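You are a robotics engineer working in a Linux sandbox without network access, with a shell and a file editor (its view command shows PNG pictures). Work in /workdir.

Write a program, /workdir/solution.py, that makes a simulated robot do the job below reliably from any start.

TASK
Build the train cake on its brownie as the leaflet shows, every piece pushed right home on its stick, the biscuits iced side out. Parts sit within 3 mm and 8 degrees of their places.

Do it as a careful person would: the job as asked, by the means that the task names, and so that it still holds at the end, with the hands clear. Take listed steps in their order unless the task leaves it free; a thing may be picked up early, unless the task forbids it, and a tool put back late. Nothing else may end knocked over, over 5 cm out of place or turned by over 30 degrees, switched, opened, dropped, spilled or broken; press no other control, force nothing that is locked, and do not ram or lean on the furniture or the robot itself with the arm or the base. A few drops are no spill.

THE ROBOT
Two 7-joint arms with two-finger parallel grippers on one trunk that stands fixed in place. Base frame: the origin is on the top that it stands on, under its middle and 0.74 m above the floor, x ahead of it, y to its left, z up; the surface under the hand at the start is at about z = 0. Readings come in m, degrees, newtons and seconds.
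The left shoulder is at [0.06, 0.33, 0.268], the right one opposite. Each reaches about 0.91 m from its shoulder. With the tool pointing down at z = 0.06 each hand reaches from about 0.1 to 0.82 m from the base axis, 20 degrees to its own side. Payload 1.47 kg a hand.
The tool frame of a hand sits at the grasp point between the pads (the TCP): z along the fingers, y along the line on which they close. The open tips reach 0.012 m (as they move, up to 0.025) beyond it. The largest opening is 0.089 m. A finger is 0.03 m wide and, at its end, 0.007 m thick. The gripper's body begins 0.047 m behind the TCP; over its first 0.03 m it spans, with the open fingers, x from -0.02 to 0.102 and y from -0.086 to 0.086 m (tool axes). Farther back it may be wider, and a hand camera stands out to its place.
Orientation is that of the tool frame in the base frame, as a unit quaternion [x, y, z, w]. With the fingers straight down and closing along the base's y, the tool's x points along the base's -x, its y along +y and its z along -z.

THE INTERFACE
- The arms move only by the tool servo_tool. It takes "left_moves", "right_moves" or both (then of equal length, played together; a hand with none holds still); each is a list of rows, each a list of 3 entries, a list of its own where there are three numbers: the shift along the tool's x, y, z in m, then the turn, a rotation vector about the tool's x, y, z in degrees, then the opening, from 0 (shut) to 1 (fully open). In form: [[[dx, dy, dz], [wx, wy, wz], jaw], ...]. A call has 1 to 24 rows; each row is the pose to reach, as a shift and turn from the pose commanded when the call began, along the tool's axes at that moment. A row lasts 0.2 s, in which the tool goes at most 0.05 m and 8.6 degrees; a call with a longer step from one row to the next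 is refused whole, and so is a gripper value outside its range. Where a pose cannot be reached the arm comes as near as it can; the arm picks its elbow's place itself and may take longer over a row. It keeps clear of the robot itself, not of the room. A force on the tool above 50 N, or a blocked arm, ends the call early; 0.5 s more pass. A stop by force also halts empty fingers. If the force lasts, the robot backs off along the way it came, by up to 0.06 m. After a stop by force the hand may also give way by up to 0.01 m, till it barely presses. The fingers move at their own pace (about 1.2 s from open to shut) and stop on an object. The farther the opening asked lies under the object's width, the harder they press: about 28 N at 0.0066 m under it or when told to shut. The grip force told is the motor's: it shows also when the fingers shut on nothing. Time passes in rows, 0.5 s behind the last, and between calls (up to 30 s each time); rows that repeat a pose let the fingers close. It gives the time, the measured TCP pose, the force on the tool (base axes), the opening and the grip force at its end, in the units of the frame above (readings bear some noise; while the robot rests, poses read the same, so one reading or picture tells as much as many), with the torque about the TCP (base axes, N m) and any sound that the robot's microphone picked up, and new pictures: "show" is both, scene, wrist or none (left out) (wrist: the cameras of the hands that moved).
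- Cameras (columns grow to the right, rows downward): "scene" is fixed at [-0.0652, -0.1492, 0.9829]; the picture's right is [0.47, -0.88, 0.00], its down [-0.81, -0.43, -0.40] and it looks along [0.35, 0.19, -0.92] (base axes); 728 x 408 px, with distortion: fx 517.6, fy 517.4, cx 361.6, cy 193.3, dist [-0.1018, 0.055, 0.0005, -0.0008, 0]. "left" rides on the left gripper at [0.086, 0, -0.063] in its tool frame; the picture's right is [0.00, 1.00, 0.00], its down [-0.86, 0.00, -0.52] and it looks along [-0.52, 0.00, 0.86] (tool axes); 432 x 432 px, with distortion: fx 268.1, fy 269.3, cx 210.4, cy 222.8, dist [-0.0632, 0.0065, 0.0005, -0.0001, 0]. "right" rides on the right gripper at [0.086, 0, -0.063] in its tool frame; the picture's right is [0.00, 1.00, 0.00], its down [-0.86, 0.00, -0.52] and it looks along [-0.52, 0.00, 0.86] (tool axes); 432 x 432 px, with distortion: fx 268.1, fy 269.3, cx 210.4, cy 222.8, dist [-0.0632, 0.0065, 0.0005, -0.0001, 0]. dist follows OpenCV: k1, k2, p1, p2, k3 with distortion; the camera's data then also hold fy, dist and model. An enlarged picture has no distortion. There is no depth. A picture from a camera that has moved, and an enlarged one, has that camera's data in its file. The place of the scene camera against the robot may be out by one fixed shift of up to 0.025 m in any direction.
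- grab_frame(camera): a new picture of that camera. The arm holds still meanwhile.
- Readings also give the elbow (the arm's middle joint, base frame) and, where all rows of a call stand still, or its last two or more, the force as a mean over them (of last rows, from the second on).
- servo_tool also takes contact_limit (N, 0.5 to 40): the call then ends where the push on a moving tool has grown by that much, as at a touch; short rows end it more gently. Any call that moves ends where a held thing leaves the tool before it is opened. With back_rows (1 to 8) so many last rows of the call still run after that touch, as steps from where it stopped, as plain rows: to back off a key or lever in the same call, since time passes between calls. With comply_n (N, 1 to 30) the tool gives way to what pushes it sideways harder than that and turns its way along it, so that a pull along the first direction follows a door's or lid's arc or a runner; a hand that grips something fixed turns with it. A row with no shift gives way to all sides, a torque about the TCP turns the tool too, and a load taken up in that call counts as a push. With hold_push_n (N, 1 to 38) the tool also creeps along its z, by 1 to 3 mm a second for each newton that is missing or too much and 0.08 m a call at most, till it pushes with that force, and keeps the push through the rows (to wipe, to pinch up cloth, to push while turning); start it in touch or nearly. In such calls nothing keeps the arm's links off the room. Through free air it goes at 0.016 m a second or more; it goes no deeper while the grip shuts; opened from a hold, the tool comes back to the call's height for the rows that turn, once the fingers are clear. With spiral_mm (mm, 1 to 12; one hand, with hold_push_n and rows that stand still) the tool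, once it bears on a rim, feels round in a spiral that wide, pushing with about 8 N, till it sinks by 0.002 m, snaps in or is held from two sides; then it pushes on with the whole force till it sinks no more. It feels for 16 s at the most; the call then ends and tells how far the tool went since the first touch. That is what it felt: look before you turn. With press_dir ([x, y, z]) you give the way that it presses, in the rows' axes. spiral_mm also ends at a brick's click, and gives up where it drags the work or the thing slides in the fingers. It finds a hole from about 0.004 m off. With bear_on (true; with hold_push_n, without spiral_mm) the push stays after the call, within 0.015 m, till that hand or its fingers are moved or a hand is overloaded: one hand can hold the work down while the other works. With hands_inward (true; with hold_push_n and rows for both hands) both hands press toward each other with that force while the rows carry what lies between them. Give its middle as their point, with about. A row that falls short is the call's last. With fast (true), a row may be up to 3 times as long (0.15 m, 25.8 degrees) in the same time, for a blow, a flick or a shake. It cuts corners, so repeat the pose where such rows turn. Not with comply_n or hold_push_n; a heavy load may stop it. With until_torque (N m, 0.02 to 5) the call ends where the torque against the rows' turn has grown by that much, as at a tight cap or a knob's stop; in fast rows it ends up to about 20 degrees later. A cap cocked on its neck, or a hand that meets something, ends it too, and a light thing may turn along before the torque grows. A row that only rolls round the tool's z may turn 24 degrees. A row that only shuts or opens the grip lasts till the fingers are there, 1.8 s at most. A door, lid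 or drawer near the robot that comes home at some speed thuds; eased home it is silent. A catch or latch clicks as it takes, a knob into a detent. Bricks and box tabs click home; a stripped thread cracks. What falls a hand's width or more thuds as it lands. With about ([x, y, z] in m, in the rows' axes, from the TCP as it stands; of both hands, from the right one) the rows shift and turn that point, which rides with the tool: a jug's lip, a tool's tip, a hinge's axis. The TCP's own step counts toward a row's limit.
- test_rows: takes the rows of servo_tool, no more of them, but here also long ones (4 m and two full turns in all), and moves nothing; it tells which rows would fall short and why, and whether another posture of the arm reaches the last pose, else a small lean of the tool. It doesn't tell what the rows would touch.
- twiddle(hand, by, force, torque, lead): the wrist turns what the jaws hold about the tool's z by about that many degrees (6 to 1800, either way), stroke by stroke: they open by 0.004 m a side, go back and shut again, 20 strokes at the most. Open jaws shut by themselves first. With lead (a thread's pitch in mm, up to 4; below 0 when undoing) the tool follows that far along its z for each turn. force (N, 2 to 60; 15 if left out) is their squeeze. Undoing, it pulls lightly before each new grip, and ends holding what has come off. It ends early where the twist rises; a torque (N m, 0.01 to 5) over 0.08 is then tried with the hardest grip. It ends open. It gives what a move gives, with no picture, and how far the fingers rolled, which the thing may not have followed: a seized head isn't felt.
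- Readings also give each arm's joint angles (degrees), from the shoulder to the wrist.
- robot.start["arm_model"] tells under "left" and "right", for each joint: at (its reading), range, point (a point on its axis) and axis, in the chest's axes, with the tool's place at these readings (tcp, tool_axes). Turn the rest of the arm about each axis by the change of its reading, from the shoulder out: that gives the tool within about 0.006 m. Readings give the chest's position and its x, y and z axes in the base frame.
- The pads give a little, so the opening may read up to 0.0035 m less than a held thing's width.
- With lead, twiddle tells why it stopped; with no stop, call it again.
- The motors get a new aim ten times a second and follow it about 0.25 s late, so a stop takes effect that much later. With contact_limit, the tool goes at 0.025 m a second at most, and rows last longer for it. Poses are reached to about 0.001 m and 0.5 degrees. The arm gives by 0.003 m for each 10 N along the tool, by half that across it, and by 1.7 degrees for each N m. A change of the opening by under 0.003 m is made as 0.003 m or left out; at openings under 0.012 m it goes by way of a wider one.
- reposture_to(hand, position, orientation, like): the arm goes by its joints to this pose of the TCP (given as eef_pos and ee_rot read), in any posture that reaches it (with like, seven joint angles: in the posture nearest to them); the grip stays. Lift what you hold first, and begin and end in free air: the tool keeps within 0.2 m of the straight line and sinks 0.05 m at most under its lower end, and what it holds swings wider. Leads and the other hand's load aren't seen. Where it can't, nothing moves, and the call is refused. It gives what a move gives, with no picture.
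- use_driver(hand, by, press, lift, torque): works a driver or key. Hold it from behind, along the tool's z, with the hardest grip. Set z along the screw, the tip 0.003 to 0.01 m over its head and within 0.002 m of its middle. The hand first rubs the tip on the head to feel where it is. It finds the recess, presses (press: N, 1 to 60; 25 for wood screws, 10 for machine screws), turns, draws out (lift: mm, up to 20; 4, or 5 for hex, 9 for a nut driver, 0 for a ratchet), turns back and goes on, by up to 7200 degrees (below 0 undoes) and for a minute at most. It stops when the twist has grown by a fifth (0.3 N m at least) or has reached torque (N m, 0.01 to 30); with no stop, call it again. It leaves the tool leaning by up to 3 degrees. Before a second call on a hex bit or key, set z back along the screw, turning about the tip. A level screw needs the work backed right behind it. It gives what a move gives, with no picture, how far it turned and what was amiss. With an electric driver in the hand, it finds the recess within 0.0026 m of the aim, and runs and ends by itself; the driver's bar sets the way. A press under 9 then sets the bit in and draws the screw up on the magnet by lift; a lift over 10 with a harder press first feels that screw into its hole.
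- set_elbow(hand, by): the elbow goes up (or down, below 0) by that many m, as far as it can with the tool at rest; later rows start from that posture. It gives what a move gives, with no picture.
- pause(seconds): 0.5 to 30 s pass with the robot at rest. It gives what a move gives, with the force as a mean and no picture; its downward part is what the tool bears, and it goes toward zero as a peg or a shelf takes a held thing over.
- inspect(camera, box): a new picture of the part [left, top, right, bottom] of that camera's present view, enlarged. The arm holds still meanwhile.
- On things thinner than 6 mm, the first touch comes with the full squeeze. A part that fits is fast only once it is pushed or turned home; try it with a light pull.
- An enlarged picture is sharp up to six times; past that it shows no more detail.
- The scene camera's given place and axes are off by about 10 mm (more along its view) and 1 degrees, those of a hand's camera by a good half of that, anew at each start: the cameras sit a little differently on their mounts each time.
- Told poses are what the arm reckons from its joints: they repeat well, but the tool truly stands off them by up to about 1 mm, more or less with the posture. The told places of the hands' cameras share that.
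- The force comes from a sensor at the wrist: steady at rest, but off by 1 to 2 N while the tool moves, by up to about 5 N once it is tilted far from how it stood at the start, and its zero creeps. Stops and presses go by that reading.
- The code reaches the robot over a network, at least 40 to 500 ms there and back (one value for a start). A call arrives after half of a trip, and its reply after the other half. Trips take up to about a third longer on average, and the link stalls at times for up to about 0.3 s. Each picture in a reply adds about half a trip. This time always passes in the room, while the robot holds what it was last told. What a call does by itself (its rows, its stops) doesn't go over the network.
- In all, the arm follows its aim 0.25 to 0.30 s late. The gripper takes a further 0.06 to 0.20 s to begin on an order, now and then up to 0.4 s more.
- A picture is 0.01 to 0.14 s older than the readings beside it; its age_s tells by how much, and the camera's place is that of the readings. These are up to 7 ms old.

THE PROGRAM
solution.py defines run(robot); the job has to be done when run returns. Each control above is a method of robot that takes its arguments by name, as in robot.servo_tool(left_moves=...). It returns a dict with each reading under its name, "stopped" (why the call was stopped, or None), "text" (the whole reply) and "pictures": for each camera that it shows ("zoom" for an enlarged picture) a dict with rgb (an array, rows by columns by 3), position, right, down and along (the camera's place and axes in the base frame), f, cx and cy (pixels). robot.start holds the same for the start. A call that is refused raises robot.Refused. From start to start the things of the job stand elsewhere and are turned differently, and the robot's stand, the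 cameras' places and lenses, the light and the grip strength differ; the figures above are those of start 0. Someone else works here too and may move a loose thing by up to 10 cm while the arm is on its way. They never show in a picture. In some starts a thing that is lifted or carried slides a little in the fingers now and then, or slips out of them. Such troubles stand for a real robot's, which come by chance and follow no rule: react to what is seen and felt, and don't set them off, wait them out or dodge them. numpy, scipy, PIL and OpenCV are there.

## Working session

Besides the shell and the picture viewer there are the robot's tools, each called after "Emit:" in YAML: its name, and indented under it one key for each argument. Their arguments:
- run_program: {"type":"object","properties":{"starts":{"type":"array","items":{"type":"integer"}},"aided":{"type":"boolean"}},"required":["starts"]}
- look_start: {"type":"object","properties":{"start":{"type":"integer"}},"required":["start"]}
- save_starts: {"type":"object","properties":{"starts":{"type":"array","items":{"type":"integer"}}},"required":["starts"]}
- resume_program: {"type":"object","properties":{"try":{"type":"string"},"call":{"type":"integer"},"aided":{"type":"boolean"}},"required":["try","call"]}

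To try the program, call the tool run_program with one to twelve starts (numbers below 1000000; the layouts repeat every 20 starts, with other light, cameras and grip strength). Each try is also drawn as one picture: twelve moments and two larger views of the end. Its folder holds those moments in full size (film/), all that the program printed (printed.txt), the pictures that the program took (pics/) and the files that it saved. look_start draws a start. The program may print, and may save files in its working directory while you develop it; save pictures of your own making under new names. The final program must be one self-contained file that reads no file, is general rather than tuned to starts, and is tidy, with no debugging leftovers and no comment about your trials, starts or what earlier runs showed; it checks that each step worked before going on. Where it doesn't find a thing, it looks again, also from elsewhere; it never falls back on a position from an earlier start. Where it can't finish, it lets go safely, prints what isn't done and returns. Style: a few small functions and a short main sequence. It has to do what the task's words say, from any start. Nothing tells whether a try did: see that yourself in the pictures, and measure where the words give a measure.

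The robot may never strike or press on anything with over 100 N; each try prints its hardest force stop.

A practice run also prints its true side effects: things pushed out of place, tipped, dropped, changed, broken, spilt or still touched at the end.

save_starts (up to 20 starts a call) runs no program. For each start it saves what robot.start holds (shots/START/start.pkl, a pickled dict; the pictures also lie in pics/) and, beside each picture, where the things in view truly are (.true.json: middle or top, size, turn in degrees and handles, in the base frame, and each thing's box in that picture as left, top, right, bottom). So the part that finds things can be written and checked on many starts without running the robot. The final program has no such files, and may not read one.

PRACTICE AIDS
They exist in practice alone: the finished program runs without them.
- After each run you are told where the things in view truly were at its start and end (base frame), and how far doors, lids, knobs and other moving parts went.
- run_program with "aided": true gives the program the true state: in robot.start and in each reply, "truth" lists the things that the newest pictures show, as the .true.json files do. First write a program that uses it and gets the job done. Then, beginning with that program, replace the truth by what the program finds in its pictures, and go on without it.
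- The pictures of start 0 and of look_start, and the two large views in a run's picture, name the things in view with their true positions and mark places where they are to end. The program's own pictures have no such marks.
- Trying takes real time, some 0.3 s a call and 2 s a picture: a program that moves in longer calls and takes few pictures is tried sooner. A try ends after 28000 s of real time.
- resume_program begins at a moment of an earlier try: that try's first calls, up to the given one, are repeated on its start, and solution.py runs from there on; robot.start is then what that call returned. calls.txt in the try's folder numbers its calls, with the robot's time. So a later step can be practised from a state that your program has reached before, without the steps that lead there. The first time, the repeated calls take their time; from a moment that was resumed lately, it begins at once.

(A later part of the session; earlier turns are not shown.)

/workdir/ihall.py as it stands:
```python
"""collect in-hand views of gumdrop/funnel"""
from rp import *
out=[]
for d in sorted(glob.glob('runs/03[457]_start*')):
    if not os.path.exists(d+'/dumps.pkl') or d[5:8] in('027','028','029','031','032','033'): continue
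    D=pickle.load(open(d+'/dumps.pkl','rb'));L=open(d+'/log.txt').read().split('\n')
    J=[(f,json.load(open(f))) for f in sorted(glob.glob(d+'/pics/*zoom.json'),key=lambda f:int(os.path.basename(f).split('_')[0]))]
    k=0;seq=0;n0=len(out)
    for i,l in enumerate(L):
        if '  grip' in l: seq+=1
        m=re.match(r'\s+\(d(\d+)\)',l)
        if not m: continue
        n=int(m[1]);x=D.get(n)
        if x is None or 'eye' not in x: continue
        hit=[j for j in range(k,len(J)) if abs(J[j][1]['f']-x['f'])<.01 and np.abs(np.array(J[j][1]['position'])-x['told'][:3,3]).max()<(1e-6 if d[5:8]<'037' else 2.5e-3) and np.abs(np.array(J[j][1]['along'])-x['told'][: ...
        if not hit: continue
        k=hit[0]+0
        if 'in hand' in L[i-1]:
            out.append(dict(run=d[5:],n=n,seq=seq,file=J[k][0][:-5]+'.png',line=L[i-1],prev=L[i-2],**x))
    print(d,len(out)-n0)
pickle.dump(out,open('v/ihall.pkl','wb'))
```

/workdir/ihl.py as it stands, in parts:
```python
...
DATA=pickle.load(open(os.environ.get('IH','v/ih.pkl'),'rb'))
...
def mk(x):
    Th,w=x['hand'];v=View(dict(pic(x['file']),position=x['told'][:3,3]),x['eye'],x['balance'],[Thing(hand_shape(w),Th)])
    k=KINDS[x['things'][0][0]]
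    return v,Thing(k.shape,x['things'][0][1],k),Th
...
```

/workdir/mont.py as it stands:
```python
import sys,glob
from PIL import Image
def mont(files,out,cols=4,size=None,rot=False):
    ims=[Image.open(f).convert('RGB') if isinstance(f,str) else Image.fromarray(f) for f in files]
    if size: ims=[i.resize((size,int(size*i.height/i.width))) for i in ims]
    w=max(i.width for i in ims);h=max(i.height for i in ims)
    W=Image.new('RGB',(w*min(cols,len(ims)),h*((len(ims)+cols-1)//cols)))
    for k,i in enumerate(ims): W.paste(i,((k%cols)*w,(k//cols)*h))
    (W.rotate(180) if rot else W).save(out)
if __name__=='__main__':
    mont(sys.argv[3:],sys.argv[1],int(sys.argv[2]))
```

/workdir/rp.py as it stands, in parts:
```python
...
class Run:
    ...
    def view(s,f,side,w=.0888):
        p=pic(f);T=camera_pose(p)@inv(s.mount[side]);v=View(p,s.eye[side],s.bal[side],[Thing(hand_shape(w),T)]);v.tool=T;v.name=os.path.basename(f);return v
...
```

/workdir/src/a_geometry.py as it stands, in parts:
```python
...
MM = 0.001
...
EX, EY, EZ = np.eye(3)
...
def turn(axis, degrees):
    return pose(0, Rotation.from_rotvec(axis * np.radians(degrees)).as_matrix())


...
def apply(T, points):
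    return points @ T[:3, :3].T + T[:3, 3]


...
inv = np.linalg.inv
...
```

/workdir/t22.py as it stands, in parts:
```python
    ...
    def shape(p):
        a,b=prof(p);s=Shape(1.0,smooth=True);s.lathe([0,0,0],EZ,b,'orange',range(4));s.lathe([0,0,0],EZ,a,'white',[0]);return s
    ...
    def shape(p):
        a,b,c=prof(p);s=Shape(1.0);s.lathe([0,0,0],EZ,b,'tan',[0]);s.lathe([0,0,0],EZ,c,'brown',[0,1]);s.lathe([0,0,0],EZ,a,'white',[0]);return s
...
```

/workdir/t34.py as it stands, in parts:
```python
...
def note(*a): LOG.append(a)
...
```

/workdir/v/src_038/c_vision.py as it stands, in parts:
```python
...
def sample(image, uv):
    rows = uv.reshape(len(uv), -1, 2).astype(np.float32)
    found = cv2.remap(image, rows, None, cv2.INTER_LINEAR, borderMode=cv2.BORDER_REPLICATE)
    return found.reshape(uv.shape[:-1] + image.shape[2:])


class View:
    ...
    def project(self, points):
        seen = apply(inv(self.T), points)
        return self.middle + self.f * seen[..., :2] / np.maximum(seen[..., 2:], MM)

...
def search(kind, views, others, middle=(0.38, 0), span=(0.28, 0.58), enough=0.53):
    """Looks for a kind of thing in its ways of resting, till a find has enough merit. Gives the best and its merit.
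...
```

```bash
cd /workdir && for d in runs/038_start*; do echo $d; awk '/===== boiler [0-9]/{f=1} /===== boiler door/{f=0} f' $d/log.txt | grep -E "grip|in hand|felt to|TROUBLE" | cut -c1-150 | head -12; done
```

```text
runs/038_start51
 800   grip 49.20 49.7/1.8 49.7/1.8 49.7/1.2 49.7/1.5
 807   grip 46.10 45.1/3.8 45.1/3.1 45.1/3.6 45.1/4.1
 811   in hand 0.82 12 @[9.4 -0.1 10.8] d<[0.7 -0.1 -0.3] [-0.1 -0.4 0.3]> 3.30
 821   in hand 0.80 12 @[9.5 0.2 21.4] d<[0.1 0.4 10.5] [-0.4 0.1 -0.2]> 3.10
 827   in hand 0.80 12 @[9.4 -0.1 21.3] d<[-0.1 -0.3 -0.1] [-0.5 0.0 -0.1]> 2.70
 832   in hand 0.75 12 @[9.6 0.0 21.2] d<[0.3 0.2 -0.1] [0.3 -0.1 -0.1]> 3.50
 839   felt to 21.40
 847   in hand 0.81 12 @[9.5 0.2 20.2] d<[-0.1 0.2 -1.1] [-0.3 -0.3 0.2]> 2.70
 852   in hand 0.76 12 @[9.3 0.2 19.8] d<[-0.2 -0.1 -0.4] [0.2 -0.2 -0.0]> 3.60
runs/038_start54
 942   grip 49.20 48.4/2.3 48.4/2.4 48.4/1.9 48.4/2.0
 946   in hand 0.79 12 @[8.3 0.1 14.6] d<[0.6 0.1 3.4] [0.5 0.3 0.2]> 1.80
 961   in hand 0.79 12 @[8.4 -0.2 16.0] d<[0.1 -0.3 1.4] [-1.1 -0.2 -0.2]> 2.00
 968   in hand 0.79 12 @[8.2 0.0 16.4] d<[-0.2 0.2 0.4] [-1.0 0.1 0.2]> 1.70
 997   felt to 1.50
runs/038_start58
 776   grip 49.20 49.6/0.8 49.6/1.6 49.6/1.3 49.6/1.3
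 782   grip 46.10 47.6/2.6 47.6/1.9 47.6/2.4 47.6/1.7
 785   in hand 0.82 12 @[7.8 -0.1 13.2] d<[-0.2 -0.2 2.6] [0.0 -0.2 0.2]> 2.10
 794   in hand 0.81 12 @[8.1 -0.2 15.6] d<[0.3 -0.0 2.4] [1.0 0.1 0.0]> 2.10
 798   in hand 0.82 12 @[8.1 -0.2 15.5] d<[-0.0 -0.1 -0.1] [1.3 -0.0 0.0]> 1.80
 818   felt to 15.40
 825   in hand 0.37 12 @[7.1 -0.2 12.0] d<[0.0 0.0 0.2] [0.0 28.4 0.0]> 0.10
 827 TROUBLE the boiler is not to be seen in the fingers
 942 TROUBLE the boiler is not to be seen
1063 TROUBLE the boiler is not to be seen
1194 TROUBLE the boiler is not to be seen
1318 TROUBLE the boiler is not to be seen
runs/038_start60
 943   grip 49.20 49.7/0.7 49.7/1.6 49.7/1.8 49.7/1.1
 950   grip 46.10 46.5/1.1 46.5/0.9 46.5/1.2 46.5/0.8
 962   grip 43.00 52.8/0.5 41.3/0.1 43.7/1.7 43.7/2.0 43.7/2.0 43.7/1.8
 966   in hand 0.73 12 @[10.3 0.5 16.4] d<[2.2 0.4 5.5] [0.6 -0.3 0.6]> 2.10
 980   in hand 0.80 12 @[10.7 0.6 16.6] d<[0.4 0.1 0.2] [-0.2 0.4 0.1]> 2.10
 987   in hand 0.73 12 @[10.2 0.8 15.7] d<[-0.5 0.2 -1.0] [0.2 -0.4 0.0]> 1.70
1016   felt to 3.00
runs/038_start61
 835   grip 49.20 50.0/1.3 50.0/1.2 50.0/1.4 50.0/1.3
 841   grip 46.10 47.3/3.0 47.3/2.4 47.3/2.7 47.3/2.7
 846   in hand 0.76 12 @[8.2 -0.6 12.4] d<[0.1 -0.6 0.8] [-0.1 -0.5 -0.2]> 2.00
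 861   in hand 0.78 12 @[8.6 -0.7 16.0] d<[0.4 -0.1 3.6] [-0.3 0.1 0.0]> 2.70
 867   in hand 0.76 12 @[8.6 -0.9 16.4] d<[-0.0 -0.2 0.4] [-1.0 0.1 0.1]> 2.30
 890   felt to 1.50
runs/038_start62
 805   grip 49.20 50.2/1.3 50.2/1.5 50.2/1.3 50.2/1.7
 810   grip 46.10 47.2/2.8 47.2/2.9 47.2/2.8 47.2/3.0
 814   in hand 0.79 12 @[8.2 -0.3 11.0] d<[0.6 -0.2 -0.5] [0.2 0.1 -0.4]> 2.70
 826   in hand 0.79 12 @[8.7 -0.2 11.6] d<[0.5 0.1 0.6] [-0.3 0.2 -0.1]> 2.20
 831   in hand 0.79 12 @[8.6 -0.2 11.3] d<[-0.1 -0.0 -0.3] [-0.1 -0.2 0.0]> 2.70
 851   felt to 0.00
runs/038_start63
 763   grip 49.20 49.9/1.3 49.9/0.7 49.9/1.2 49.9/1.3
 769   grip 46.10 46.8/1.4 46.8/1.8 46.8/1.5 46.8/1.1
 775   grip 43.00 44.4/2.9 44.4/3.0 44.4/3.1 44.4/3.0
 778   in hand 0.78 12 @[8.0 -0.2 10.7] d<[0.1 -0.2 -0.1] [0.2 -0.1 0.3]> 3.50
 790   in hand 0.80 12 @[8.6 -0.4 10.5] d<[0.6 -0.2 -0.2] [-0.2 -0.0 0.0]> 3.40
 795   in hand 0.83 12 @[8.6 -0.1 10.6] d<[0.0 0.2 0.1] [-0.1 -0.1 0.1]> 3.80
 827   felt to -3
runs/038_start64
 945   grip 49.20 49.6/1.2 49.6/1.1 49.6/1.1 49.6/1.8
 964   grip 46.10 46.7/3.3 46.7/2.7 46.7/3.3 46.7/2.6
 974   in hand 0.81 12 @[7.6 0.2 10.5] d<[0.1 0.2 0.1] [0.1 0.2 0.1]> 3.10
1008   in hand 0.81 12 @[7.7 0.2 11.6] d<[0.1 -0.1 1.1] [-0.7 0.1 -0.1]> 2.10
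1022   in hand 0.78 12 @[7.8 0.0 11.5] d<[0.2 -0.1 -0.1] [-0.4 0.0 0.1]> 2.80
1078   felt to -3
runs/038_start66
 900   grip 49.20 50.0/2.4 50.0/1.2 50.0/0.9 50.0/1.3
 907   grip 46.10 46.7/2.3 46.7/3.5 46.7/2.7 46.7/2.9
 911   in hand 0.80 12 @[7.7 0.2 11.3] d<[0.4 0.3 0.2] [0.1 -0.5 -0.5]> 2.30
 922   in hand 0.82 12 @[7.8 -0.5 12.4] d<[0.1 -0.7 1.1] [0.3 0.1 -0.0]> 2.40
 928   in hand 0.82 12 @[8.0 -0.1 13.1] d<[0.2 0.4 0.6] [0.6 -0.0 0.1]> 3.00
 954   felt to 0.00
runs/038_start67
 948   grip 49.20 49.7/1.2 49.7/1.6 49.7/1.0 49.7/1.3
 955   grip 46.10 46.9/2.7 46.9/1.8 46.9/1.9 46.9/1.5
 962   grip 43.00 44.1/1.9 44.1/2.2 44.1/1.6 44.1/1.6
 966   in hand 0.78 12 @[9.1 0.2 13.8] d<[0.8 0.2 4.1] [-0.4 -0.8 0.2]> 1.20
 979   in hand 0.79 12 @[9.2 0.5 16.2] d<[0.1 0.2 2.5] [1.2 0.3 0.1]> 2.00
 985   in hand 0.78 12 @[9.7 0.1 16.2] d<[0.5 -0.3 0.0] [1.2 0.1 -0.1]> 0.90
1014   felt to 15.40
1027 TROUBLE stopped in row 2 (left hand): the held thing left the tool; the commanded pose is now the measured one
1107   grip 49.20 48.6/1.7 48.6/1.6 48.6/1.2 48.6/1.4
1127   grip 46.10 47.3/1.4 47.3/1.2 47.3/1.2 47.3/1.0
1150   grip 43.00 43.7/1.1 43.7/1.1 43.7/1.8 43.7/1.5
1158   in hand 0.48 12 @[6.8 -0.9 13.1] d<[-0.9 -0.9 -1.5] [-0.5 -1.4 -0.3]> 0.80
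runs/038_start74
 847   grip 49.20 50.0/1.0 50.0/0.5 50.0/1.2 50.0/0.8
 853   grip 46.10 47.3/2.1 47.3/2.4 47.3/2.3 47.3/2.0
 858   in hand 0.81 12 @[8.8 0.0 12.6] d<[0.5 0.1 1.6] [-0.6 -0.3 -0.3]> 2.40
 871   in hand 0.81 12 @[8.7 0.5 15.0] d<[-0.1 0.5 2.4] [0.8 -0.2 -0.1]> 1.90
 877   in hand 0.81 12 @[9.1 0.4 15.1] d<[0.3 -0.1 0.1] [0.8 -0.0 -0.0]> 2.00
 904   felt to 0.00
runs/038_start77
 804   grip 49.20 50.0/0.6 50.0/1.0 50.0/1.6 50.0/1.2
 811   grip 46.10 47.6/2.6 47.6/2.8 47.6/3.0 47.6/2.4
 814   in hand 0.76 12 @[8.3 -0.2 11.0] d<[0.8 -0.2 0.1] [-0.6 -0.2 -0.4]> 2.70
 823   in hand 0.81 12 @[8.2 -0.3 12.7] d<[-0.2 -0.0 1.7] [-0.7 0.0 -0.0]> 2.20
 828   in hand 0.80 12 @[8.4 -0.6 12.8] d<[0.2 -0.4 0.1] [1.5 0.1 0.0]> 2.10
 856   felt to -1.50
```

```bash
cd /workdir && for d in runs/03[3457]_start*; do echo -n "${d:5} "; awk '/===== boiler [0-9]/{f=1} /===== boiler door/{f=0} f' $d/log.txt | grep -E "grip|in hand" | head -7 | sed -E 's/^ *[0-9]+ +//; s/in hand ([0-9.]+)( [0-9]+)? @\[([^]]*)\].*> ([0-9.]+)/H[\3] \4/; s/grip//' | awk '{ if ($1 ~ /^H/) printf " z%s/%s", $3, $4; else printf " (%s)", $0}' | tr -d ']' ; echo; done 2>/dev/null | cut -c1-170
```

```text
033_start8 
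034_start31  ( 3.40 51.30 1.40) ( 6.60 48.10 2.40) ( 9.80 45.50 4.20) z16.0/4.00 z15.9/3.70 z15.6/4.10 z15.5/3.90
034_start32  ( 3.40 51.30 1.60) ( 6.60 48.00 1.70) ( 9.80 45.60 3.70) z10.3/4.00 z10.0/3.50 z10.0/3.60
034_start33  ( 3.40 51.10 0.90) ( 6.60 48.40 2.30) ( 9.80 46.40 4.80) z10.6/5.20 z10.8/4.70 z10.6/4.60
034_start34  ( 3.40 51.30 1.00) ( 6.60 48.00 2.50) z11.8/2.40 z15.5/2.50 z15.3/1.80
034_start35  ( 3.40 51.30 0.60) ( 6.60 47.30 2.40) ( 9.80 43.20 3.90) z14.8/4.50 z14.5/4.10 z14.8/3.60
034_start36  ( 3.40 50.80 0.90) ( 6.60 48.00 2.40) ( 9.80 45.60 3.10) z10.3/3.40 z10.4/3.20 z10.4/3.80
034_start37  ( 3.40 51.20 1.40) ( 6.60 47.30 2.10) ( 9.80 48.50 0.10) ( 3.40 50.30 0.30) ( 6.60 47.30 1.00) ( 9.80 44.40 3.00) z14.4/3.00
034_start38  ( 3.40 51.30 1.60) ( 6.60 47.90 2.40) ( 9.80 45.90 4.90) z9.0/4.40 z8.8/3.50 z8.7/4.00
034_start39  ( 3.40 51.20 1.20) ( 6.60 47.90 2.00) ( 9.80 45.90 3.70) z9.3/3.30 z8.9/2.90 z9.1/3.50
034_start46  ( 3.40 49.30 2.30) ( 6.60 48.60 7.60) z13.8/0.10 ( 3.40 51.10 0.60) ( 6.60 46.50 2.90) z13.4/2.80 z14.5/2.40
034_start48  ( 3.40 50.00 2.10) ( 6.60 44.00 0.10) ( 9.80 44.90 4.20) z23.6/0.00 ( 3.40 51.20 0.70) ( 6.60 48.80 3.80) z16.5/1.00
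034_start49  ( 3.40 51.20 1.00) ( 6.60 47.60 3.30) z10.7/2.90 z11.3/2.60 z11.9/3.00
035_start40  ( 3.40 50.80 1.10) ( 6.60 48.30 2.10) ( 9.80 45.80 3.60) z10.7/3.60 z10.6/3.50 z10.4/3.70
035_start41  ( 3.40 51.10 1.00) ( 6.60 48.50 2.30) ( 9.80 45.50 5.50) z14.7/3.60 z13.9/3.40 z14.2/3.80
035_start42  ( 3.40 50.80 1.50) ( 6.60 48.30 0.80) ( 9.80 44.00 4.30) z10.9/3.30 z10.9/2.90 z10.8/3.30
035_start43  ( 3.40 51.20 0.70) ( 6.60 48.00 2.30) ( 9.80 45.90 5.20) z11.3/4.40 z9.9/4.30 z10.3/4.20
035_start44  ( 3.40 51.50 1.40) ( 6.60 48.10 3.50) z11.2/3.20 z11.0/2.60 z11.0/3.00
035_start47  ( 3.40 51.10 1.00) ( 6.60 48.50 2.60) z16.1/2.20 z18.7/2.10 z19.1/2.10
035_start54  ( 3.40 49.90 1.10) ( 6.60 48.00 1.80) ( 9.80 44.30 1.50) ( 3.40 50.80 0.30) ( 6.60 47.10 0.90) ( 9.80 44.00 2.60) z8.9/2.10
035_start55  ( 3.40 50.40 1.20) ( 6.60 47.60 3.30) z16.1/3.00 z16.1/3.20 z16.0/2.50
035_start57  ( 3.40 50.90 1.40) ( 6.60 48.60 2.70) z16.0/2.00 z17.9/1.40 z18.1/2.30
035_start65  ( 3.40 50.80 1.40) ( 6.60 48.30 2.10) ( 9.80 45.50 3.80) z11.1/3.20 z10.8/3.50 z10.9/3.20
035_start68  ( 3.40 50.80 1.10) ( 6.60 48.40 1.80) ( 9.80 46.00 3.70) z11.0/3.20 z14.1/2.90 z14.3/3.30
035_start69  ( 3.40 51.20 1.00) ( 6.60 47.90 2.60) z14.6/1.50 z17.3/1.60 z17.1/2.30
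037_start50  ( 4.80 50.00 1.10) ( 4.80 49.70 1.10) z23.2/1.00 z19.8/0.00 ( 4.80 49.70 1.80) z14.0/0.90 z14.8/1.00
037_start51  ( 4.80 49.70 1.10) z19.0/0.70 z22.4/0.00
037_start52  ( 4.80 50.00 1.30) z15.3/1.10 z15.4/1.10 z15.4/1.40
037_start53  ( 4.80 49.60 1.50) z17.8/1.80 z20.1/0.90 z20.0/0.80
037_start56  ( 4.80 49.60 1.70) z18.0/1.20 z18.0/1.00 z18.1/1.10
037_start58  ( 4.80 49.60 0.90) z3.2/0.00 ( 4.80 50.00 1.30) z4.8/0.00 ( 4.80 49.60 0.80) ( 4.80 49.60 1.40) z20.6/0.60
037_start59  ( 4.80 48.00 2.40) z19.4/2.00 z19.6/1.80 z19.4/1.60
037_start63  ( 4.80 49.90 0.90) ( 4.80 49.90 0.90) ( 4.80 49.90 0.90) z22.7/0.60 z17.5/0.00 ( 4.80 49.60 0.80) z20.4/0.10
037_start74  ( 4.80 50.00 1.80) ( 4.80 49.60 1.50) z11.6/0.90 z16.9/0.50 z17.3/0.40 z12.2/1.20 z14.4/0.80
037_start77  ( 4.80 49.60 0.90) z19.5/0.80 z19.2/1.20 z19.1/1.00
037_start88  ( 4.80 49.70 1.40) z18.6/1.70 z18.2/1.40 z18.5/1.80
037_start89  ( 4.80 49.70 1.20) z12.8/1.00 z13.4/1.80 z13.6/1.40
```

```bash
cd /workdir && cat x_stuck.py ihl.py rp.py xbuild.sh; grep -n "" runs/038_start58/calls.txt | sed -n '1,3p;400,404p' | cut -c1-250
```

```text
def run(robot):
    class R:
        start = dict(robot.start); Refused = robot.Refused
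        def __getattr__(s, k): return getattr(robot, k)
    R.start['arm_model'] = {'left': {'point': [[.06, .33, 0]]}, 'right': {'point': [[.06, -.33, 0]]}}
    R.start['pictures'] = {s: robot.grab_frame(camera=s)['pictures'][s] for s in ('left', 'right')}
    scene = Scene(R()); arm = scene.arms[1]
    def test(tag, way): note(tag, arm.call('test_rows', **arm.rows(way))['text'][:420])
    note(arm.T, arm.get('joint angles'), arm.get('elbow') * 1e3)
    test('park', scene.way(arm, arm.parking))
    try: arm.move(*scene.way(arm, arm.parking))
    except Trouble as t: note(t, arm.T, arm.get('joint angles'), arm.get('elbow') * 1e3, arm.read['text'][:500])
    test('up', [lifted(arm.aim, .12)])
    test('back', [arm.aim @ shift(0, 0, -100)])
    test('fwd', [shift(60, 0, 120) @ arm.aim])
    test('side', [shift(0, -80, 120) @ arm.aim])
    for by in (0.15,):
        try:
            arm.read = arm.call('set_elbow', hand='right', by=by); note('elbow', arm.T, arm.get('joint angles'), arm.get('elbow') * 1e3, arm.read['text'][:200])
        except Trouble as t: note(t)
        test('park', scene.way(arm, arm.parking))
    try: arm.move(*scene.way(arm, arm.parking)); note('parked')
    except Trouble as t: note(t, arm.T, arm.get('joint angles'), arm.get('elbow') * 1e3, arm.read['text'][:300])
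from rp import *
DATA=pickle.load(open(os.environ.get('IH','v/ih.pkl'),'rb'))
KINDS={k.name:k for k in PLAINEST_FIRST+[CHASSIS]}
def mk(x):
    Th,w=x['hand'];v=View(dict(pic(x['file']),position=x['told'][:3,3]),x['eye'],x['balance'],[Thing(hand_shape(w),Th)])
    k=KINDS[x['things'][0][0]]
    return v,Thing(k.shape,x['things'][0][1],k),Th
def desc(t,Th):
    H=inv(Th)@t.T;z=H[:3,2]
    return np.r_[H[:3,3]*1e3,np.degrees(np.arctan2(-z[0],-z[2])),np.degrees(np.arcsin(z[1])),apply(H,-.02*EZ)*1e3]
"""views from a run's pics folder"""
from dev import *
import os,re
def pic(f):
    d=json.load(open(f[:-4]+'.json'));d['rgb']=cv2.imread(f)[...,::-1].copy();return d
class Run:
    def __init__(s,run):
        s.dir=f'/workdir/runs/{run}';s.n=int(run.split('start')[1]);s.files=sorted(glob.glob(s.dir+'/pics/*.png'),key=lambda f:int(os.path.basename(f).split('_')[0]))
        st=pickle.load(open(f'/workdir/shots/{s.n%20}/start.pkl','rb'))
        class R: start=st
        s.mount={k:Arm(R,k).mount for k in('left','right')}
        f=s.dir+'/eyes.pkl'
        if os.path.exists(f): s.eye,s.bal=pickle.load(open(f,'rb'));return
        s.eye,s.bal={},{};C=[t for t in true_things(s.n) if t.kind is CHASSIS][0]
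        for side in s.mount:
            fs=[x for x in s.files if x.endswith(side+'.png')][1:6];s.bal[side]=white_balance(pic(fs[0]));s.eye[side]=np.eye(4)
            V=[s.view(x,side) for x in fs]
            c,q=fit(C,V,[],(20,20,2,.5,.5,10),(10,8,8,6,5,4,3,2,1.5,1,.7),calibrate=True);s.eye[side]=inv(V[0].told)@V[0].T;print(side,q,s.eye[side][:3,3]*1e3)
        pickle.dump((s.eye,s.bal),open(f,'wb'))
    def view(s,f,side,w=.0888):
        p=pic(f);T=camera_pose(p)@inv(s.mount[side]);v=View(p,s.eye[side],s.bal[side],[Thing(hand_shape(w),T)]);v.tool=T;v.name=os.path.basename(f);return v
    def zooms(s,point,far=.3):
        """zoom pictures centred on a point"""
        out=[]
        for f in s.files:
            if 'zoom' in f:
                p=json.load(open(f[:-4]+'.json'));x=apply(inv(camera_pose(p)),point)
                if 0<x[2]<far and np.hypot(p['cx']+p['f']*x[0]/x[2]-216,p['cy']+p['f']*x[1]/x[2]-216)<70 and p['f']/x[2]>4500: out.append(f)
        return out
#!/bin/bash
# experiment build: library + experiment's run() + debug helpers
cat src/*.py $1 debug.py > solution.py
1:1 5.0 s servo_tool
2:2 10.4 s servo_tool
3:3 11.8 s servo_tool
400:400 614.7 s pause
401:401 615.8 s pause
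402:402 616.9 s pause
403:403 618.0 s pause
404:404 619.0 s pause
```

```bash
cd /workdir && export OMP_NUM_THREADS=1 OPENBLAS_NUM_THREADS=1 && sed -i 's/03\[457\]_start/03[4578]_start/' ihall.py && python ihall.py | tail -12 | tr '\n' ' '; cat dev.py | head -60
cat > t38.py <<'E'
"""roll of the boiler in the hand, from its top holes"""
from ihl import *
def roll_scores(piece, view, angles):
    t = np.linspace(0, 2*np.pi, 12, endpoint=False)
    ring = np.c_[np.cos(t), np.sin(t), 0*t]
    out=[]
    for a in angles:
        T = piece.T @ turn(EX, a); s=0;n=0
        for end in (1,-1):
            c=np.array([end*27,0,26.8])*MM
            inner=apply(T,c+ring*2.2*MM); outer=apply(T,c+ring*4.6*MM)
            vi=sample(view.tone,view.project(inner))[:,1]; vo=sample(view.tone,view.project(outer))[:,1]
            s+= (np.median(vo)-vi.mean())/np.median(vo)
        out.append(s)
    return np.array(out)
A=np.arange(-25,25.1,.5)
last=None
for i,x in enumerate(DATA):
    if x['things'][0][0]!='boiler': continue
    v,t,Th=mk(x);H=inv(Th)@t.T
    s=roll_scores(t,v,A);b=s.argmax()
    Hn=H@turn(EX,A[b])
    if (x['run'],x['seq'])!=last: print('\n%-12s'%x['run'],end='');last=x['run'],x['seq']
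    print(' |%4d z%4.1f y%4.1f r%5.1f s%.2f'%(i,apply(H,t.shape.centre*0)[2]*1e3,H[1,3]*1e3,np.degrees(np.arcsin(Hn[1,2]/np.linalg.norm(Hn[:3,2]))),s[b]),end='')
E
IH=v/ihall.pkl python t38.py
```

```text
runs/038_start51 42 runs/038_start54 38 runs/038_start58 22 runs/038_start60 38 runs/038_start61 38 runs/038_start62 38 runs/038_start63 38 runs/038_start64 38 runs/038_start66 41 runs/038_start67 38 runs/038_start74 39 runs/038_start77 39 import pickle,json,glob,time,sys
from mont import mont
exec(''.join(open(f).read() for f in sorted(glob.glob('/workdir/src/*.py'))))
note=lambda *a,**k:None
np.set_printoptions(precision=2,suppress=True,linewidth=200)
def truth(n):
    out={}
    for f in glob.glob(f'/workdir/shots/{n%20}/pics/*.true.json'):
        for t in json.load(open(f))['things']: out[(t['name'],tuple(t['centre']))]=t
    return list(out.values())
def true_things(n):
    out=[]
    for t in truth(n):
        c,Y,nm=np.array(t['centre']),turn(EZ,t['yaw']-90),t['name']
        P=pose(c)@Y
        if 'chassis' in nm: out.append(Thing(CHASSIS.shape,P@shift(0,0,-69),CHASSIS))
        for key,k in(('large',LARGE),('small',SMALL),('ring',RING),('chocolate biscuit',BISCUIT)):
            if nm.startswith(key): out.append(Thing(k.shape,P@turn(EY,90),k))
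        if 'boiler' in nm: out.append(Thing(BOILER.shape,P@shift(-8,0,-.5),BOILER))
        if 'cab' in nm: out.append(Thing(CAB.shape,P@shift(0,0,-34),CAB))
        if 'roof' in nm: out.append(Thing(ROOF.shape,P@shift(0,0,-11),ROOF))
        if 'gum' in nm: out.append(Thing(GUMDROP.shape,P@turn(EY,-t['tilt']),GUMDROP))
        if 'funnel' in nm: out.append(Thing(FUNNEL.shape,P@turn(EY,t['tilt'])@shift(0,0,-10),FUNNEL))
        if 'board' in nm: out.append(Thing(board_shape(1 if 'first' in nm else -1),P@turn(EZ,180)@shift(0,0,-16)))
        if 'leaflet' in nm: out.append(Thing(leaflet_shape(),P@turn(EZ,180)@shift(-96.5,0,-133)@turn(EY,-60),LEAFLET))
    return out
def overlay(view,things,scale=2,others=None):
    im=cv2.resize(np.clip((view.tone/16)**2-6,0,255).astype(np.uint8),None,fx=scale,fy=scale,interpolation=cv2.INTER_CUBIC)
    for t in things:
        P=visible_edges(t,view,[o for o in (things if others is None else others) if o is not t])[0]
        for u,v in (view.project(P)+.5)*scale-.5: cv2.circle(im,(int(u*16),int(v*16)),int(7*scale),(0,255,255),-1,cv2.LINE_AA,4)
    return im
def show(name,T): print(name,T[:3,3]*1e3,Rotation.from_matrix(T[:3,:3]).as_euler('xyz',degrees=True))
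def load(n):
    return pickle.load(open(sorted(glob.glob(f'/workdir/runs/01[678]_start{n}/shots.pkl'))[-1],'rb'))
def calibrated(n):
    import os
    f=f'/workdir/v/cal{n}.pkl';S=load(n);C=[t for t in true_things(n) if t.kind is CHASSIS][0]
    eyes=pickle.load(open(f,'rb')) if os.path.exists(f) else {}
    out={}
    for side in('left','right'):
        ss=[s for s in S if s['hand']==side];bal=white_balance(ss[0]['pic'])
        mk=lambda s,e:View(s['pic'],e,bal,[Thing(hand_shape(s['w']),s['T'])])
        if side not in eyes:
            V=[mk(s,np.eye(4)) for s in ss[:5]]
            c,q=fit(C,V,[],(20,20,2,.5,.5,10),(10,8,8,6,5,4,3,2,1.5,1,.7),calibrate=True)
            eyes[side]=inv(V[0].told)@V[0].T;print(n,side,'q %.2f'%q,'dC',(c.T-C.T)[:3,3]*1e3,'eye',eyes[side][:3,3]*1e3,np.degrees(rotvec(eyes[side][:3,:3])),bal)
        out[side]=[mk(s,eyes[side]) for s in ss]
    pickle.dump(eyes,open(f,'wb'));return out

034_start31  |  18 z16.1 y-0.7 r -0.2 s0.78 |  19 z15.9 y-1.0 r -0.1 s0.74 |  20 z15.6 y-0.8 r -0.0 s0.73 |  21 z15.5 y-0.6 r  0.5 s0.72 |  22 z15.6 y-0.7 r  0.2 s0.73
034_start32  |  67 z10.3 y 1.4 r -0.0 s0.65 |  68 z10.0 y-0.2 r -0.4 s0.80 |  69 z10.0 y-0.4 r -0.2 s0.75
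034_start33  | 105 z10.6 y-0.3 r  0.0 s0.60 | 106 z10.9 y 0.8 r -0.6 s0.57 | 107 z10.7 y 0.8 r -0.5 s0.56
034_start34  | 143 z11.8 y 0.4 r -0.7 s0.75 | 144 z15.5 y-0.5 r -2.4 s0.84 | 145 z15.3 y-0.5 r -2.4 s0.82
034_start35  | 202 z14.8 y 0.6 r  0.4 s0.94 | 203 z14.5 y 0.5 r  0.0 s0.86 | 204 z14.7 y 0.8 r -0.1 s0.87
034_start36  | 243 z10.3 y 0.1 r  0.0 s0.47 | 244 z10.4 y 1.7 r  0.4 s0.65 | 245 z10.4 y 1.5 r -0.4 s0.65
034_start37  | 282 z14.5 y-0.4 r  1.0 s0.74 | 283 z14.3 y-0.4 r  1.1 s0.68 | 284 z14.6 y-0.4 r  1.0 s0.66
034_start38  | 325 z11.1 y 0.2 r  0.8 s0.88 | 326 z10.8 y 0.5 r  0.9 s0.94 | 327 z10.7 y 0.5 r  0.8 s0.91
034_start39  | 363 z11.3 y 1.2 r  0.0 s0.86 | 364 z10.9 y 0.2 r -0.1 s0.79 | 365 z11.1 y-0.3 r -0.0 s0.81
034_start46  | 417 z16.4 y-1.0 r-14.8 s0.03
034_start46  | 418 z13.5 y-0.2 r -1.2 s0.45 | 419 z14.5 y 0.8 r -1.0 s0.61 | 420 z15.1 y 0.8 r -1.3 s0.58
034_start48  | 457 z25.2 y-0.6 r 19.8 s0.06
034_start48  | 458 z16.5 y 0.4 r  5.3 s0.71 | 459 z16.9 y 0.1 r  5.1 s0.70 | 460 z17.2 y-0.2 r  5.0 s0.82
034_start49  | 503 z10.7 y-0.6 r  0.2 s0.62 | 504 z11.3 y 0.9 r  0.5 s0.85 | 505 z11.9 y 1.3 r -0.3 s0.76
035_start40  | 544 z10.6 y 0.6 r  0.1 s0.52 | 545 z10.6 y-0.4 r  0.1 s0.78 | 546 z10.4 y-0.3 r  0.1 s0.79
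035_start41  | 582 z14.9 y-0.9 r  0.0 s0.66 | 583 z14.2 y 0.9 r  0.4 s0.71 | 584 z14.4 y 0.8 r  0.5 s0.76
035_start42  | 620 z10.9 y-0.4 r  0.3 s0.61 | 621 z10.9 y-0.4 r -0.1 s0.70 | 622 z10.8 y-0.3 r -0.0 s0.63
035_start43  | 658 z11.3 y-0.1 r  0.0 s0.59 | 659 z 9.9 y-1.2 r -0.5 s0.49 | 660 z10.2 y-1.3 r  0.3 s0.51
035_start44  | 696 z11.1 y 1.5 r  0.3 s0.52 | 697 z11.0 y 0.6 r -0.3 s0.64 | 698 z10.9 y 0.1 r -0.3 s0.69
035_start47  | 734 z16.1 y 1.3 r  0.3 s0.73 | 735 z18.8 y 0.9 r  0.0 s0.58 | 736 z19.1 y 0.9 r  0.0 s0.66
035_start54  | 773 z 8.9 y-1.1 r -1.7 s0.60 | 774 z 9.3 y 0.2 r -1.9 s0.69 | 775 z 9.1 y 0.8 r -1.9 s0.62
035_start55  | 797 z16.1 y 0.9 r  0.4 s0.84 | 798 z16.1 y 1.1 r -0.0 s0.75 | 799 z16.0 y 1.2 r -0.1 s0.79
035_start57  | 835 z16.0 y-0.9 r  0.5 s0.62 | 836 z17.9 y-0.7 r  0.8 s0.79 | 837 z18.1 y-0.6 r  0.9 s0.82
035_start65  | 874 z11.1 y-0.3 r  0.4 s0.65 | 875 z10.8 y-0.2 r -0.0 s0.86 | 876 z10.9 y 0.1 r -0.0 s0.82
035_start68  | 915 z11.0 y 0.1 r -0.1 s0.60 | 916 z14.1 y-0.2 r  0.2 s0.80 | 917 z14.3 y-0.3 r  0.3 s0.82
035_start69  | 957 z14.6 y 0.5 r -0.1 s0.73 | 958 z17.3 y 0.2 r -2.5 s1.00 | 959 z17.1 y-0.2 r -2.3 s0.99
037_start50  | 994 z22.7 y 0.1 r -6.6 s0.88 | 995 z20.9 y 0.2 r 12.0 s0.27
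037_start50  | 996 z13.9 y-0.0 r  8.4 s0.50 | 997 z14.8 y 0.4 r  8.5 s0.75 | 998 z14.9 y 0.6 r  8.1 s0.78
037_start51  |1035 z19.1 y 1.2 r  0.3 s0.70 |1036 z21.9 y 0.9 r  9.2 s0.07
037_start52  |1055 z15.3 y-0.4 r  2.3 s0.75 |1056 z15.4 y-0.2 r  2.0 s0.74 |1057 z15.4 y-0.7 r  2.3 s0.80
037_start53  |1095 z17.8 y 0.5 r -3.4 s0.84 |1096 z20.1 y 0.2 r -7.1 s0.75 |1097 z20.0 y 0.2 r -7.2 s0.80
037_start56  |1133 z18.0 y 0.4 r  2.6 s0.75 |1134 z18.0 y 0.2 r  2.6 s0.92 |1135 z18.2 y 0.4 r  2.7 s0.90
037_start58  |1172 z 6.4 y 0.2 r-11.0 s0.12
037_start58  |1173 z 7.8 y-0.0 r -8.9 s0.16
037_start58  |1174 z20.5 y 1.2 r -3.3 s0.02
037_start58  |1175 z35.3 y-0.0 r  7.8 s1.16 |1176 z35.5 y 0.1 r 23.4 s0.02
037_start58  |1177 z19.7 y-0.3 r -0.4 s0.52 |1178 z19.8 y-0.4 r -0.5 s0.60 |1179 z19.9 y-0.2 r -0.7 s0.59
037_start59  |1215 z19.5 y 0.3 r -0.0 s0.68 |1216 z19.6 y 0.0 r  0.1 s0.80 |1217 z19.5 y 0.2 r  0.1 s0.82
037_start63  |1253 z22.7 y-0.2 r -8.2 s0.74 |1254 z18.1 y 0.1 r-11.2 s0.24
037_start63  |1255 z22.7 y 0.4 r-18.3 s0.12
037_start63  |1256 z23.5 y-0.2 r-22.1 s0.06
037_start63  |1257 z18.9 y-0.5 r 18.9 s0.13
037_start74  |1278 z11.6 y-0.1 r-22.9 s0.02 |1279 z16.9 y 0.5 r 15.8 s0.06 |1280 z17.3 y 0.4 r 13.3 s0.08 |1281 z12.2 y 0.2 r 15.8 s0.08 |1282 z14.4 y 0.5 r 15.9 s0.11 |1283 z13.2 y 0.3 r 18.5 s0.09 |1284 z15.6 y 0.1 r 19.9 s0.09
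037_start74  |1285 z17.4 y 0.2 r-15.7 s0.02 |1286 z17.7 y-0.1 r-14.2 s0.06 |1287 z17.7 y-0.2 r-10.8 s0.03 |1288 z14.3 y 0.0 r-13.9 s0.05 |1289 z14.2 y-0.1 r-10.3 s0.04 |1290 z14.6 y-0.2 r-13.6 s0.07 |1291 z14.7 y-0.0 r-21.0 s0.04
037_start74  |1292 z19.1 y 0.0 r 22.7 s0.01 |1293 z22.2 y-0.1 r-15.9 s0.05 |1294 z23.7 y 0.0 r-20.9 s0.04 |1295 z25.5 y-0.2 r-10.1 s0.24
037_start74  |1296 z15.5 y 0.1 r  6.8 s0.09 |1297 z18.3 y 0.2 r  5.9 s0.21 |1298 z18.9 y 0.1 r  7.6 s0.23 |1299 z14.5 y 0.2 r  6.8 s0.17 |1300 z15.8 y 0.4 r  6.1 s0.19 |1301 z13.0 y 0.3 r  6.4 s0.17 |1302 z14.2 y 0.2 r  8.1 s0.17
037_start74  |1303 z28.5 y 0.4 r-22.4 s0.04
037_start74  |1304 z10.5 y 0.2 r 23.6 s0.25
037_start74  |1305 z34.3 y 0.3 r-23.9 s0.05
037_start77  |1324 z19.5 y-0.3 r  0.8 s0.65 |1325 z19.3 y-0.3 r  0.6 s0.75 |1326 z19.1 y-0.2 r  0.7 s0.80
037_start88  |1363 z18.5 y-0.2 r -2.2 s0.91 |1364 z18.2 y 0.3 r -2.3 s1.08 |1365 z18.5 y 0.5 r -2.5 s1.06
037_start89  |1407 z12.8 y 0.2 r -2.5 s0.72 |1408 z13.3 y 0.7 r -2.8 s0.82 |1409 z13.6 y 0.6 r -2.9 s0.86
038_start51  |1446 z10.8 y-0.1 r  0.1 s0.59 |1447 z21.4 y 0.2 r -6.1 s0.75 |1448 z21.3 y-0.1 r -5.7 s0.77 |1449 z21.2 y 0.0 r -5.7 s0.68 |1450 z20.1 y 0.2 r -5.6 s0.78 |1451 z19.7 y 0.2 r -5.8 s0.70
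038_start54  |1488 z14.6 y 0.1 r  1.0 s0.66 |1489 z16.0 y-0.2 r  2.1 s0.68 |1490 z16.4 y 0.0 r  2.1 s0.72
038_start58  |1526 z13.2 y-0.1 r -0.2 s0.37 |1527 z15.6 y-0.1 r -2.3 s0.53 |1528 z15.5 y-0.2 r -2.4 s0.52 |1529 z15.8 y-0.2 r 14.8 s0.29
038_start60  |1548 z16.4 y 0.4 r -1.2 s0.57 |1549 z16.6 y 0.6 r -1.1 s0.76 |1550 z15.7 y 0.8 r -1.3 s0.59
038_start61  |1586 z12.4 y-0.5 r  0.4 s0.65 |1587 z16.0 y-0.6 r  1.4 s0.81 |1588 z16.4 y-0.8 r  1.8 s0.76
038_start62  |1624 z11.0 y-0.2 r -0.2 s0.80 |1625 z11.6 y-0.1 r -0.1 s0.90 |1626 z11.3 y-0.2 r -0.1 s0.88
038_start63  |1662 z10.7 y-0.2 r  0.1 s0.45 |1663 z10.5 y-0.4 r -0.1 s0.60 |1664 z10.6 y-0.1 r -0.1 s0.61
038_start64  |1700 z10.4 y 0.2 r  0.7 s0.65 |1701 z11.6 y 0.1 r  0.8 s0.75 |1702 z11.5 y 0.0 r  1.0 s0.74
038_start66  |1738 z11.3 y 0.3 r  0.2 s0.62 |1739 z12.4 y-0.4 r  0.5 s0.73 |1740 z13.1 y-0.1 r  1.0 s0.72
038_start67  |1779 z13.7 y 0.2 r  1.8 s0.55 |1780 z16.2 y 0.4 r  5.9 s0.67 |1781 z16.2 y 0.1 r  5.6 s0.66
038_start67  |1782 z12.8 y-0.9 r -0.3 s0.10 |1783 z10.4 y-0.4 r -4.9 s0.02 |1784 z10.5 y-0.3 r  7.1 s0.03 |1785 z 4.5 y-0.4 r  4.3 s0.06 |1786 z 3.6 y-0.4 r -9.6 s0.04 |1787 z-4.8 y-0.0 r -0.8 s0.07 |1788 z-5.0 y-0.2 r  3.4 s0.06 |1789 z-1.5 y-0.3 r -5.8 s0.07
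038_start67  |1790 z 7.1 y 0.1 r -4.5 s0.04 |1791 z 9.0 y 0.1 r -8.5 s0.00 |1792 z 9.2 y-0.2 r  3.1 s0.01 |1793 z 2.9 y 0.5 r  1.5 s0.07 |1794 z 2.3 y 0.6 r -6.6 s0.08 |1795 z 2.6 y 0.6 r -6.2 s0.04 |1796 z-3.8 y 0.7 r-16.9 s0.09 |1797 z-4.5 y 0.9 r-16.6 s0.03 |1798 z-5.3 y 0.6 r 23.4 s0.09
038_start74  |1818 z12.6 y 0.0 r -0.8 s0.75 |1819 z15.0 y 0.5 r -2.6 s0.84 |1820 z15.1 y 0.4 r -2.3 s0.83
038_start77  |1856 z11.0 y-0.2 r -1.0 s0.59 |1857 z12.7 y-0.2 r -2.1 s0.73 |1858 z12.8 y-0.6 r -2.3 s0.67
```

```bash
cd /workdir && cat > fc.py <<'E'
"""call number just before the first grip of a step: fc.py RUN 'boiler'"""
import sys,re
for run in sys.argv[2:]:
    L=open(f'runs/{run}/log.txt').read().split('\n')
    m=[re.search(r'===== %s ([\d.]+) ([\d.]+)'%sys.argv[1],l) for l in L];m=[x for x in m if x][0];t0=max(float(m[1]),float(m[2]))
    C=[l.split() for l in open(f'runs/{run}/calls.txt')]
    for i,c in enumerate(C):
        if float(c[1])>t0 and all(x[3]=='pause' for x in C[i+1:i+4]) and c[3]=='servo_tool':
            print(run,'resume at',C[i-1][0],[x[3][:5]+x[1] for x in C[i-3:i+3]]);break
    k=[i for i,l in enumerate(L) if '===== %s %s'%(sys.argv[1],m[1]) in l][0]
    print('  ',[l for l in L[k:] if ' plan ' in l][0][:200])
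E
python fc.py boiler 038_start60 038_start67 038_start63 038_start58 038_start54; head -c 600 runs/038_start60/calls.txt; grep -n "pause" runs/036_start48/calls.txt | head -3; grep -c . runs/036_start48/calls.txt
```

```text
038_start60 resume at 373 ['servo702.3', 'inspe702.7', 'servo706.2', 'servo707.7', 'pause709.1', 'pause710.4']
    924 plan left 1.45 grasp 0.00 strain [0.4 0.8] crowd [0.2 0.0] checks 7 <[278.3 363.3 43.6] az -100 lean 0 to -129> <[229.5 17.9 91.0] az -179 lean 0 to -87>
038_start67 resume at 426 ['servo782.2', 'inspe782.5', 'servo785.7', 'servo787.0', 'pause788.4', 'pause789.6']
    934 plan left 2.02 grasp 0.00 strain [0.4 1.6] crowd [0.0 0.0] checks 10 <[391.8 273.1 42.6] az -113 lean 0 to 10> <[294.5 62.2 89.8] az 178 lean 0 to 30>
038_start63 resume at 355 ['servo533.9', 'inspe533.9', 'servo537.2', 'servo539.1', 'pause540.1', 'pause541.2']
    746 plan right 1.76 grasp 0.00 strain [1.5 0.2] crowd [0.0 0.0] checks 7 <[347.4 161.7 42.6] az 177 lean 1 to 81> <[257.6 30.7 90.9] az 6 lean 0 to -41>
038_start58 resume at 358 ['servo561.2', 'inspe561.3', 'servo564.2', 'servo566.0', 'pause567.1', 'pause568.2']
    761 plan right 3.53 grasp 0.00 strain [1.1 2.4] crowd [0.0 0.0] checks 12 <[398.7 84.1 42.6] az 161 lean 0 to 101> <[312.2 -121.9 90.4] az -177 lean 0 to 23>
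038_start54 resume at 372 ['servo699.7', 'inspe700.0', 'servo703.8', 'servo705.5', 'pause706.8', 'pause708.2']
    925 plan left 1.19 grasp 0.00 strain [0.1 1.0] crowd [0.1 0.0] checks 4 <[353.2 152.8 40.7] az -6 lean 0 to -51> <[245.4 23.9 90.2] az 179 lean 0 to 67>
1 5.5 s servo_tool
2 9.2 s servo_tool
3 14.9 s servo_tool
4 16.6 s servo_tool
5 17.0 s grab_frame
6 22.8 s servo_tool
7 23.1 s grab_frame
8 27.4 s servo_tool
9 27.8 s grab_frame
10 32.1 s servo_tool
11 32.4 s grab_frame
12 36.7 s servo_tool
13 37.1 s grab_frame
14 43.4 s servo_tool
15 43.7 s grab_frame
16 48.0 s servo_tool
17 48.4 s grab_frame
18 52.7 s servo_tool
19 53.0 s grab_frame
20 57.3 s servo_tool
21 57.7 s grab_frame
22 62.0 s servo_tool
23 67.7 s servo_tool
24 68.0 s grab_frame
25 73.8 s servo_tool
26 74.2 s grab_frame
27 78.5 s servo_tool
28 78.8 s grab_frame
29 83.2 s servo_tool
3059:59 129.9 s pause
60:60 130.9 s pause
64:64 135.7 s pause
367
```

```bash
cd /workdir && cat > x_g2.py <<'E'

def run(robot):
    import random
    side = 'left' if robot.start['left_eef_pos'][2] < 0.07 else 'right'
    rnd = random.Random(2)
    last = [robot.start]
    def go(rows):
        last[0] = robot.servo_tool(**{side + '_moves': [[[0, 0, z * MM], [0, 0, 0], w / 88.8] for z, w in rows]})
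        return s()
    def s():
        r = last[0]
        return '%.1f/%.1f' % (r[side + '_opening'] * 1e3, r[side + '_grasp_force'])
    def rest(n=2):
        out = []
        for _ in range(n):
            last[0] = robot.pause(seconds=0.5); out.append(s())
        return ' '.join(out)
    t = lambda: last[0]['time']
    note(side, s())
    for name, ws in (('4x.5', 65 - .5 * np.arange(1, 5)), ('10x.5', 65 - .5 * np.arange(1, 11)), ('8x1', 65 - np.arange(1, 9)), ('one 1', [64]), ('one 2', [63]), ('one 4', [61]), ('2 then 2', [63, 61]), ('4 then 1', [61, 60]), ('4 then 2', [61, 59])):
        go([(0, 75)]); a = go([(0, 65)]); t0 = t()
        note('FREE', name, a, go([(0, w) for w in ws]), 'asked', float(ws[-1]), '%.1fs' % (t() - t0))
    P = [('d4.8', [[(0, 49.2)]], 3), ('d5.8', [[(0, 48.2)]], 6), ('2.8-5.9', [[(0, 51.2)], [(0, 48.1)]], 6),
         ('ramp7', [[(0, w) for w in np.linspace(58, 47, 20)]], 6), ('d4.8', [[(0, 49.2)]], 2),
         ('ramp9', [[(0, w) for w in np.linspace(58, 45, 22)]], 6), ('d4.8', [[(0, 49.2)]], 2)]
    for name, calls, n in P:
        for k in range(n):
            go([(0, 65 + rnd.uniform(-2, 2))]); out = []
            for rows in calls:
                t0 = t(); out += [go(rows), '%.1fs' % (t() - t0), rest(), '|']
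            note('EXP', name, *out)
    go([(0, 65)])
E
./xbuild.sh x_g2.py
```

```text
(no output)
```

Emit:
resume_program:
  try: "038_start60"
  call: 373

```text
start 60: the program ran to its end; ended at 1015 s after 170 calls; force stops 0; side effects: none; picture: runs/039_start60/film.png
truly, at the start (base frame, m): brownie chassis middle [0.253, 0.019, 0.069], turned -89.0 degrees; small biscuit wheel middle [0.208, 0.186, 0.037], turned -94.0 degrees; large biscuit wheel middle [0.214, 0.27, 0.043], turned -94.0 degrees; ring sweet middle [0.219, 0.35, 0.035], turned -94.0 degrees; small biscuit wheel middle [0.195, -0.133, 0.037], turned -92.0 degrees; large biscuit wheel middle [0.192, -0.218, 0.043], turned -92.0 degrees; swiss roll boiler middle [0.277, 0.355, 0.033], turned -10.0 degrees; chocolate biscuit middle [0.264, -0.301, 0.04], turned -92.0 degrees; cake cab middle [0.313, -0.115, 0.042], turned 125.0 degrees; chocolate roof middle [0.377, -0.226, 0.019], turned 58.0 degrees; wafer funnel middle [0.26, 0.228, 0.019], turned 11.0 degrees; gumdrop dome middle [0.375, -0.309, 0.028], turned 13.0 degrees; train cake leaflet middle [0.539, -0.007, 0.133], turned -90.0 degrees; second train cake board middle [0.272, -0.221, 0.016], turned -92.0 degrees; first train cake board middle [0.293, 0.265, 0.016], turned -94.0 degrees
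truly, at the end (base frame, m): brownie chassis middle [0.254, 0.019, 0.069], turned -89.0 degrees; small biscuit wheel middle [0.207, 0.061, 0.036], turned -179.0 degrees; large biscuit wheel middle [0.311, 0.063, 0.042], turned -179.0 degrees; ring sweet middle [0.163, 0.038, 0.037], turned -89.0 degrees; small biscuit wheel middle [0.208, -0.025, 0.036], turned 1.0 degrees; large biscuit wheel middle [0.312, -0.024, 0.042], turned 1.0 degrees; ring sweet middle [0.163, -0.004, 0.037], turned -89.0 degrees; swiss roll boiler middle [0.275, 0.351, 0.033], turned -10.0 degrees; chocolate biscuit middle [0.264, -0.301, 0.04], turned -92.0 degrees; cake cab middle [0.313, -0.115, 0.042], turned 125.0 degrees; chocolate roof middle [0.377, -0.226, 0.019], turned 58.0 degrees; wafer funnel middle [0.26, 0.228, 0.019], turned 11.0 degrees; gumdrop dome middle [0.375, -0.309, 0.028], turned 13.0 degrees; first train cake board middle [0.293, 0.265, 0.016], turned -94.0 degrees
```

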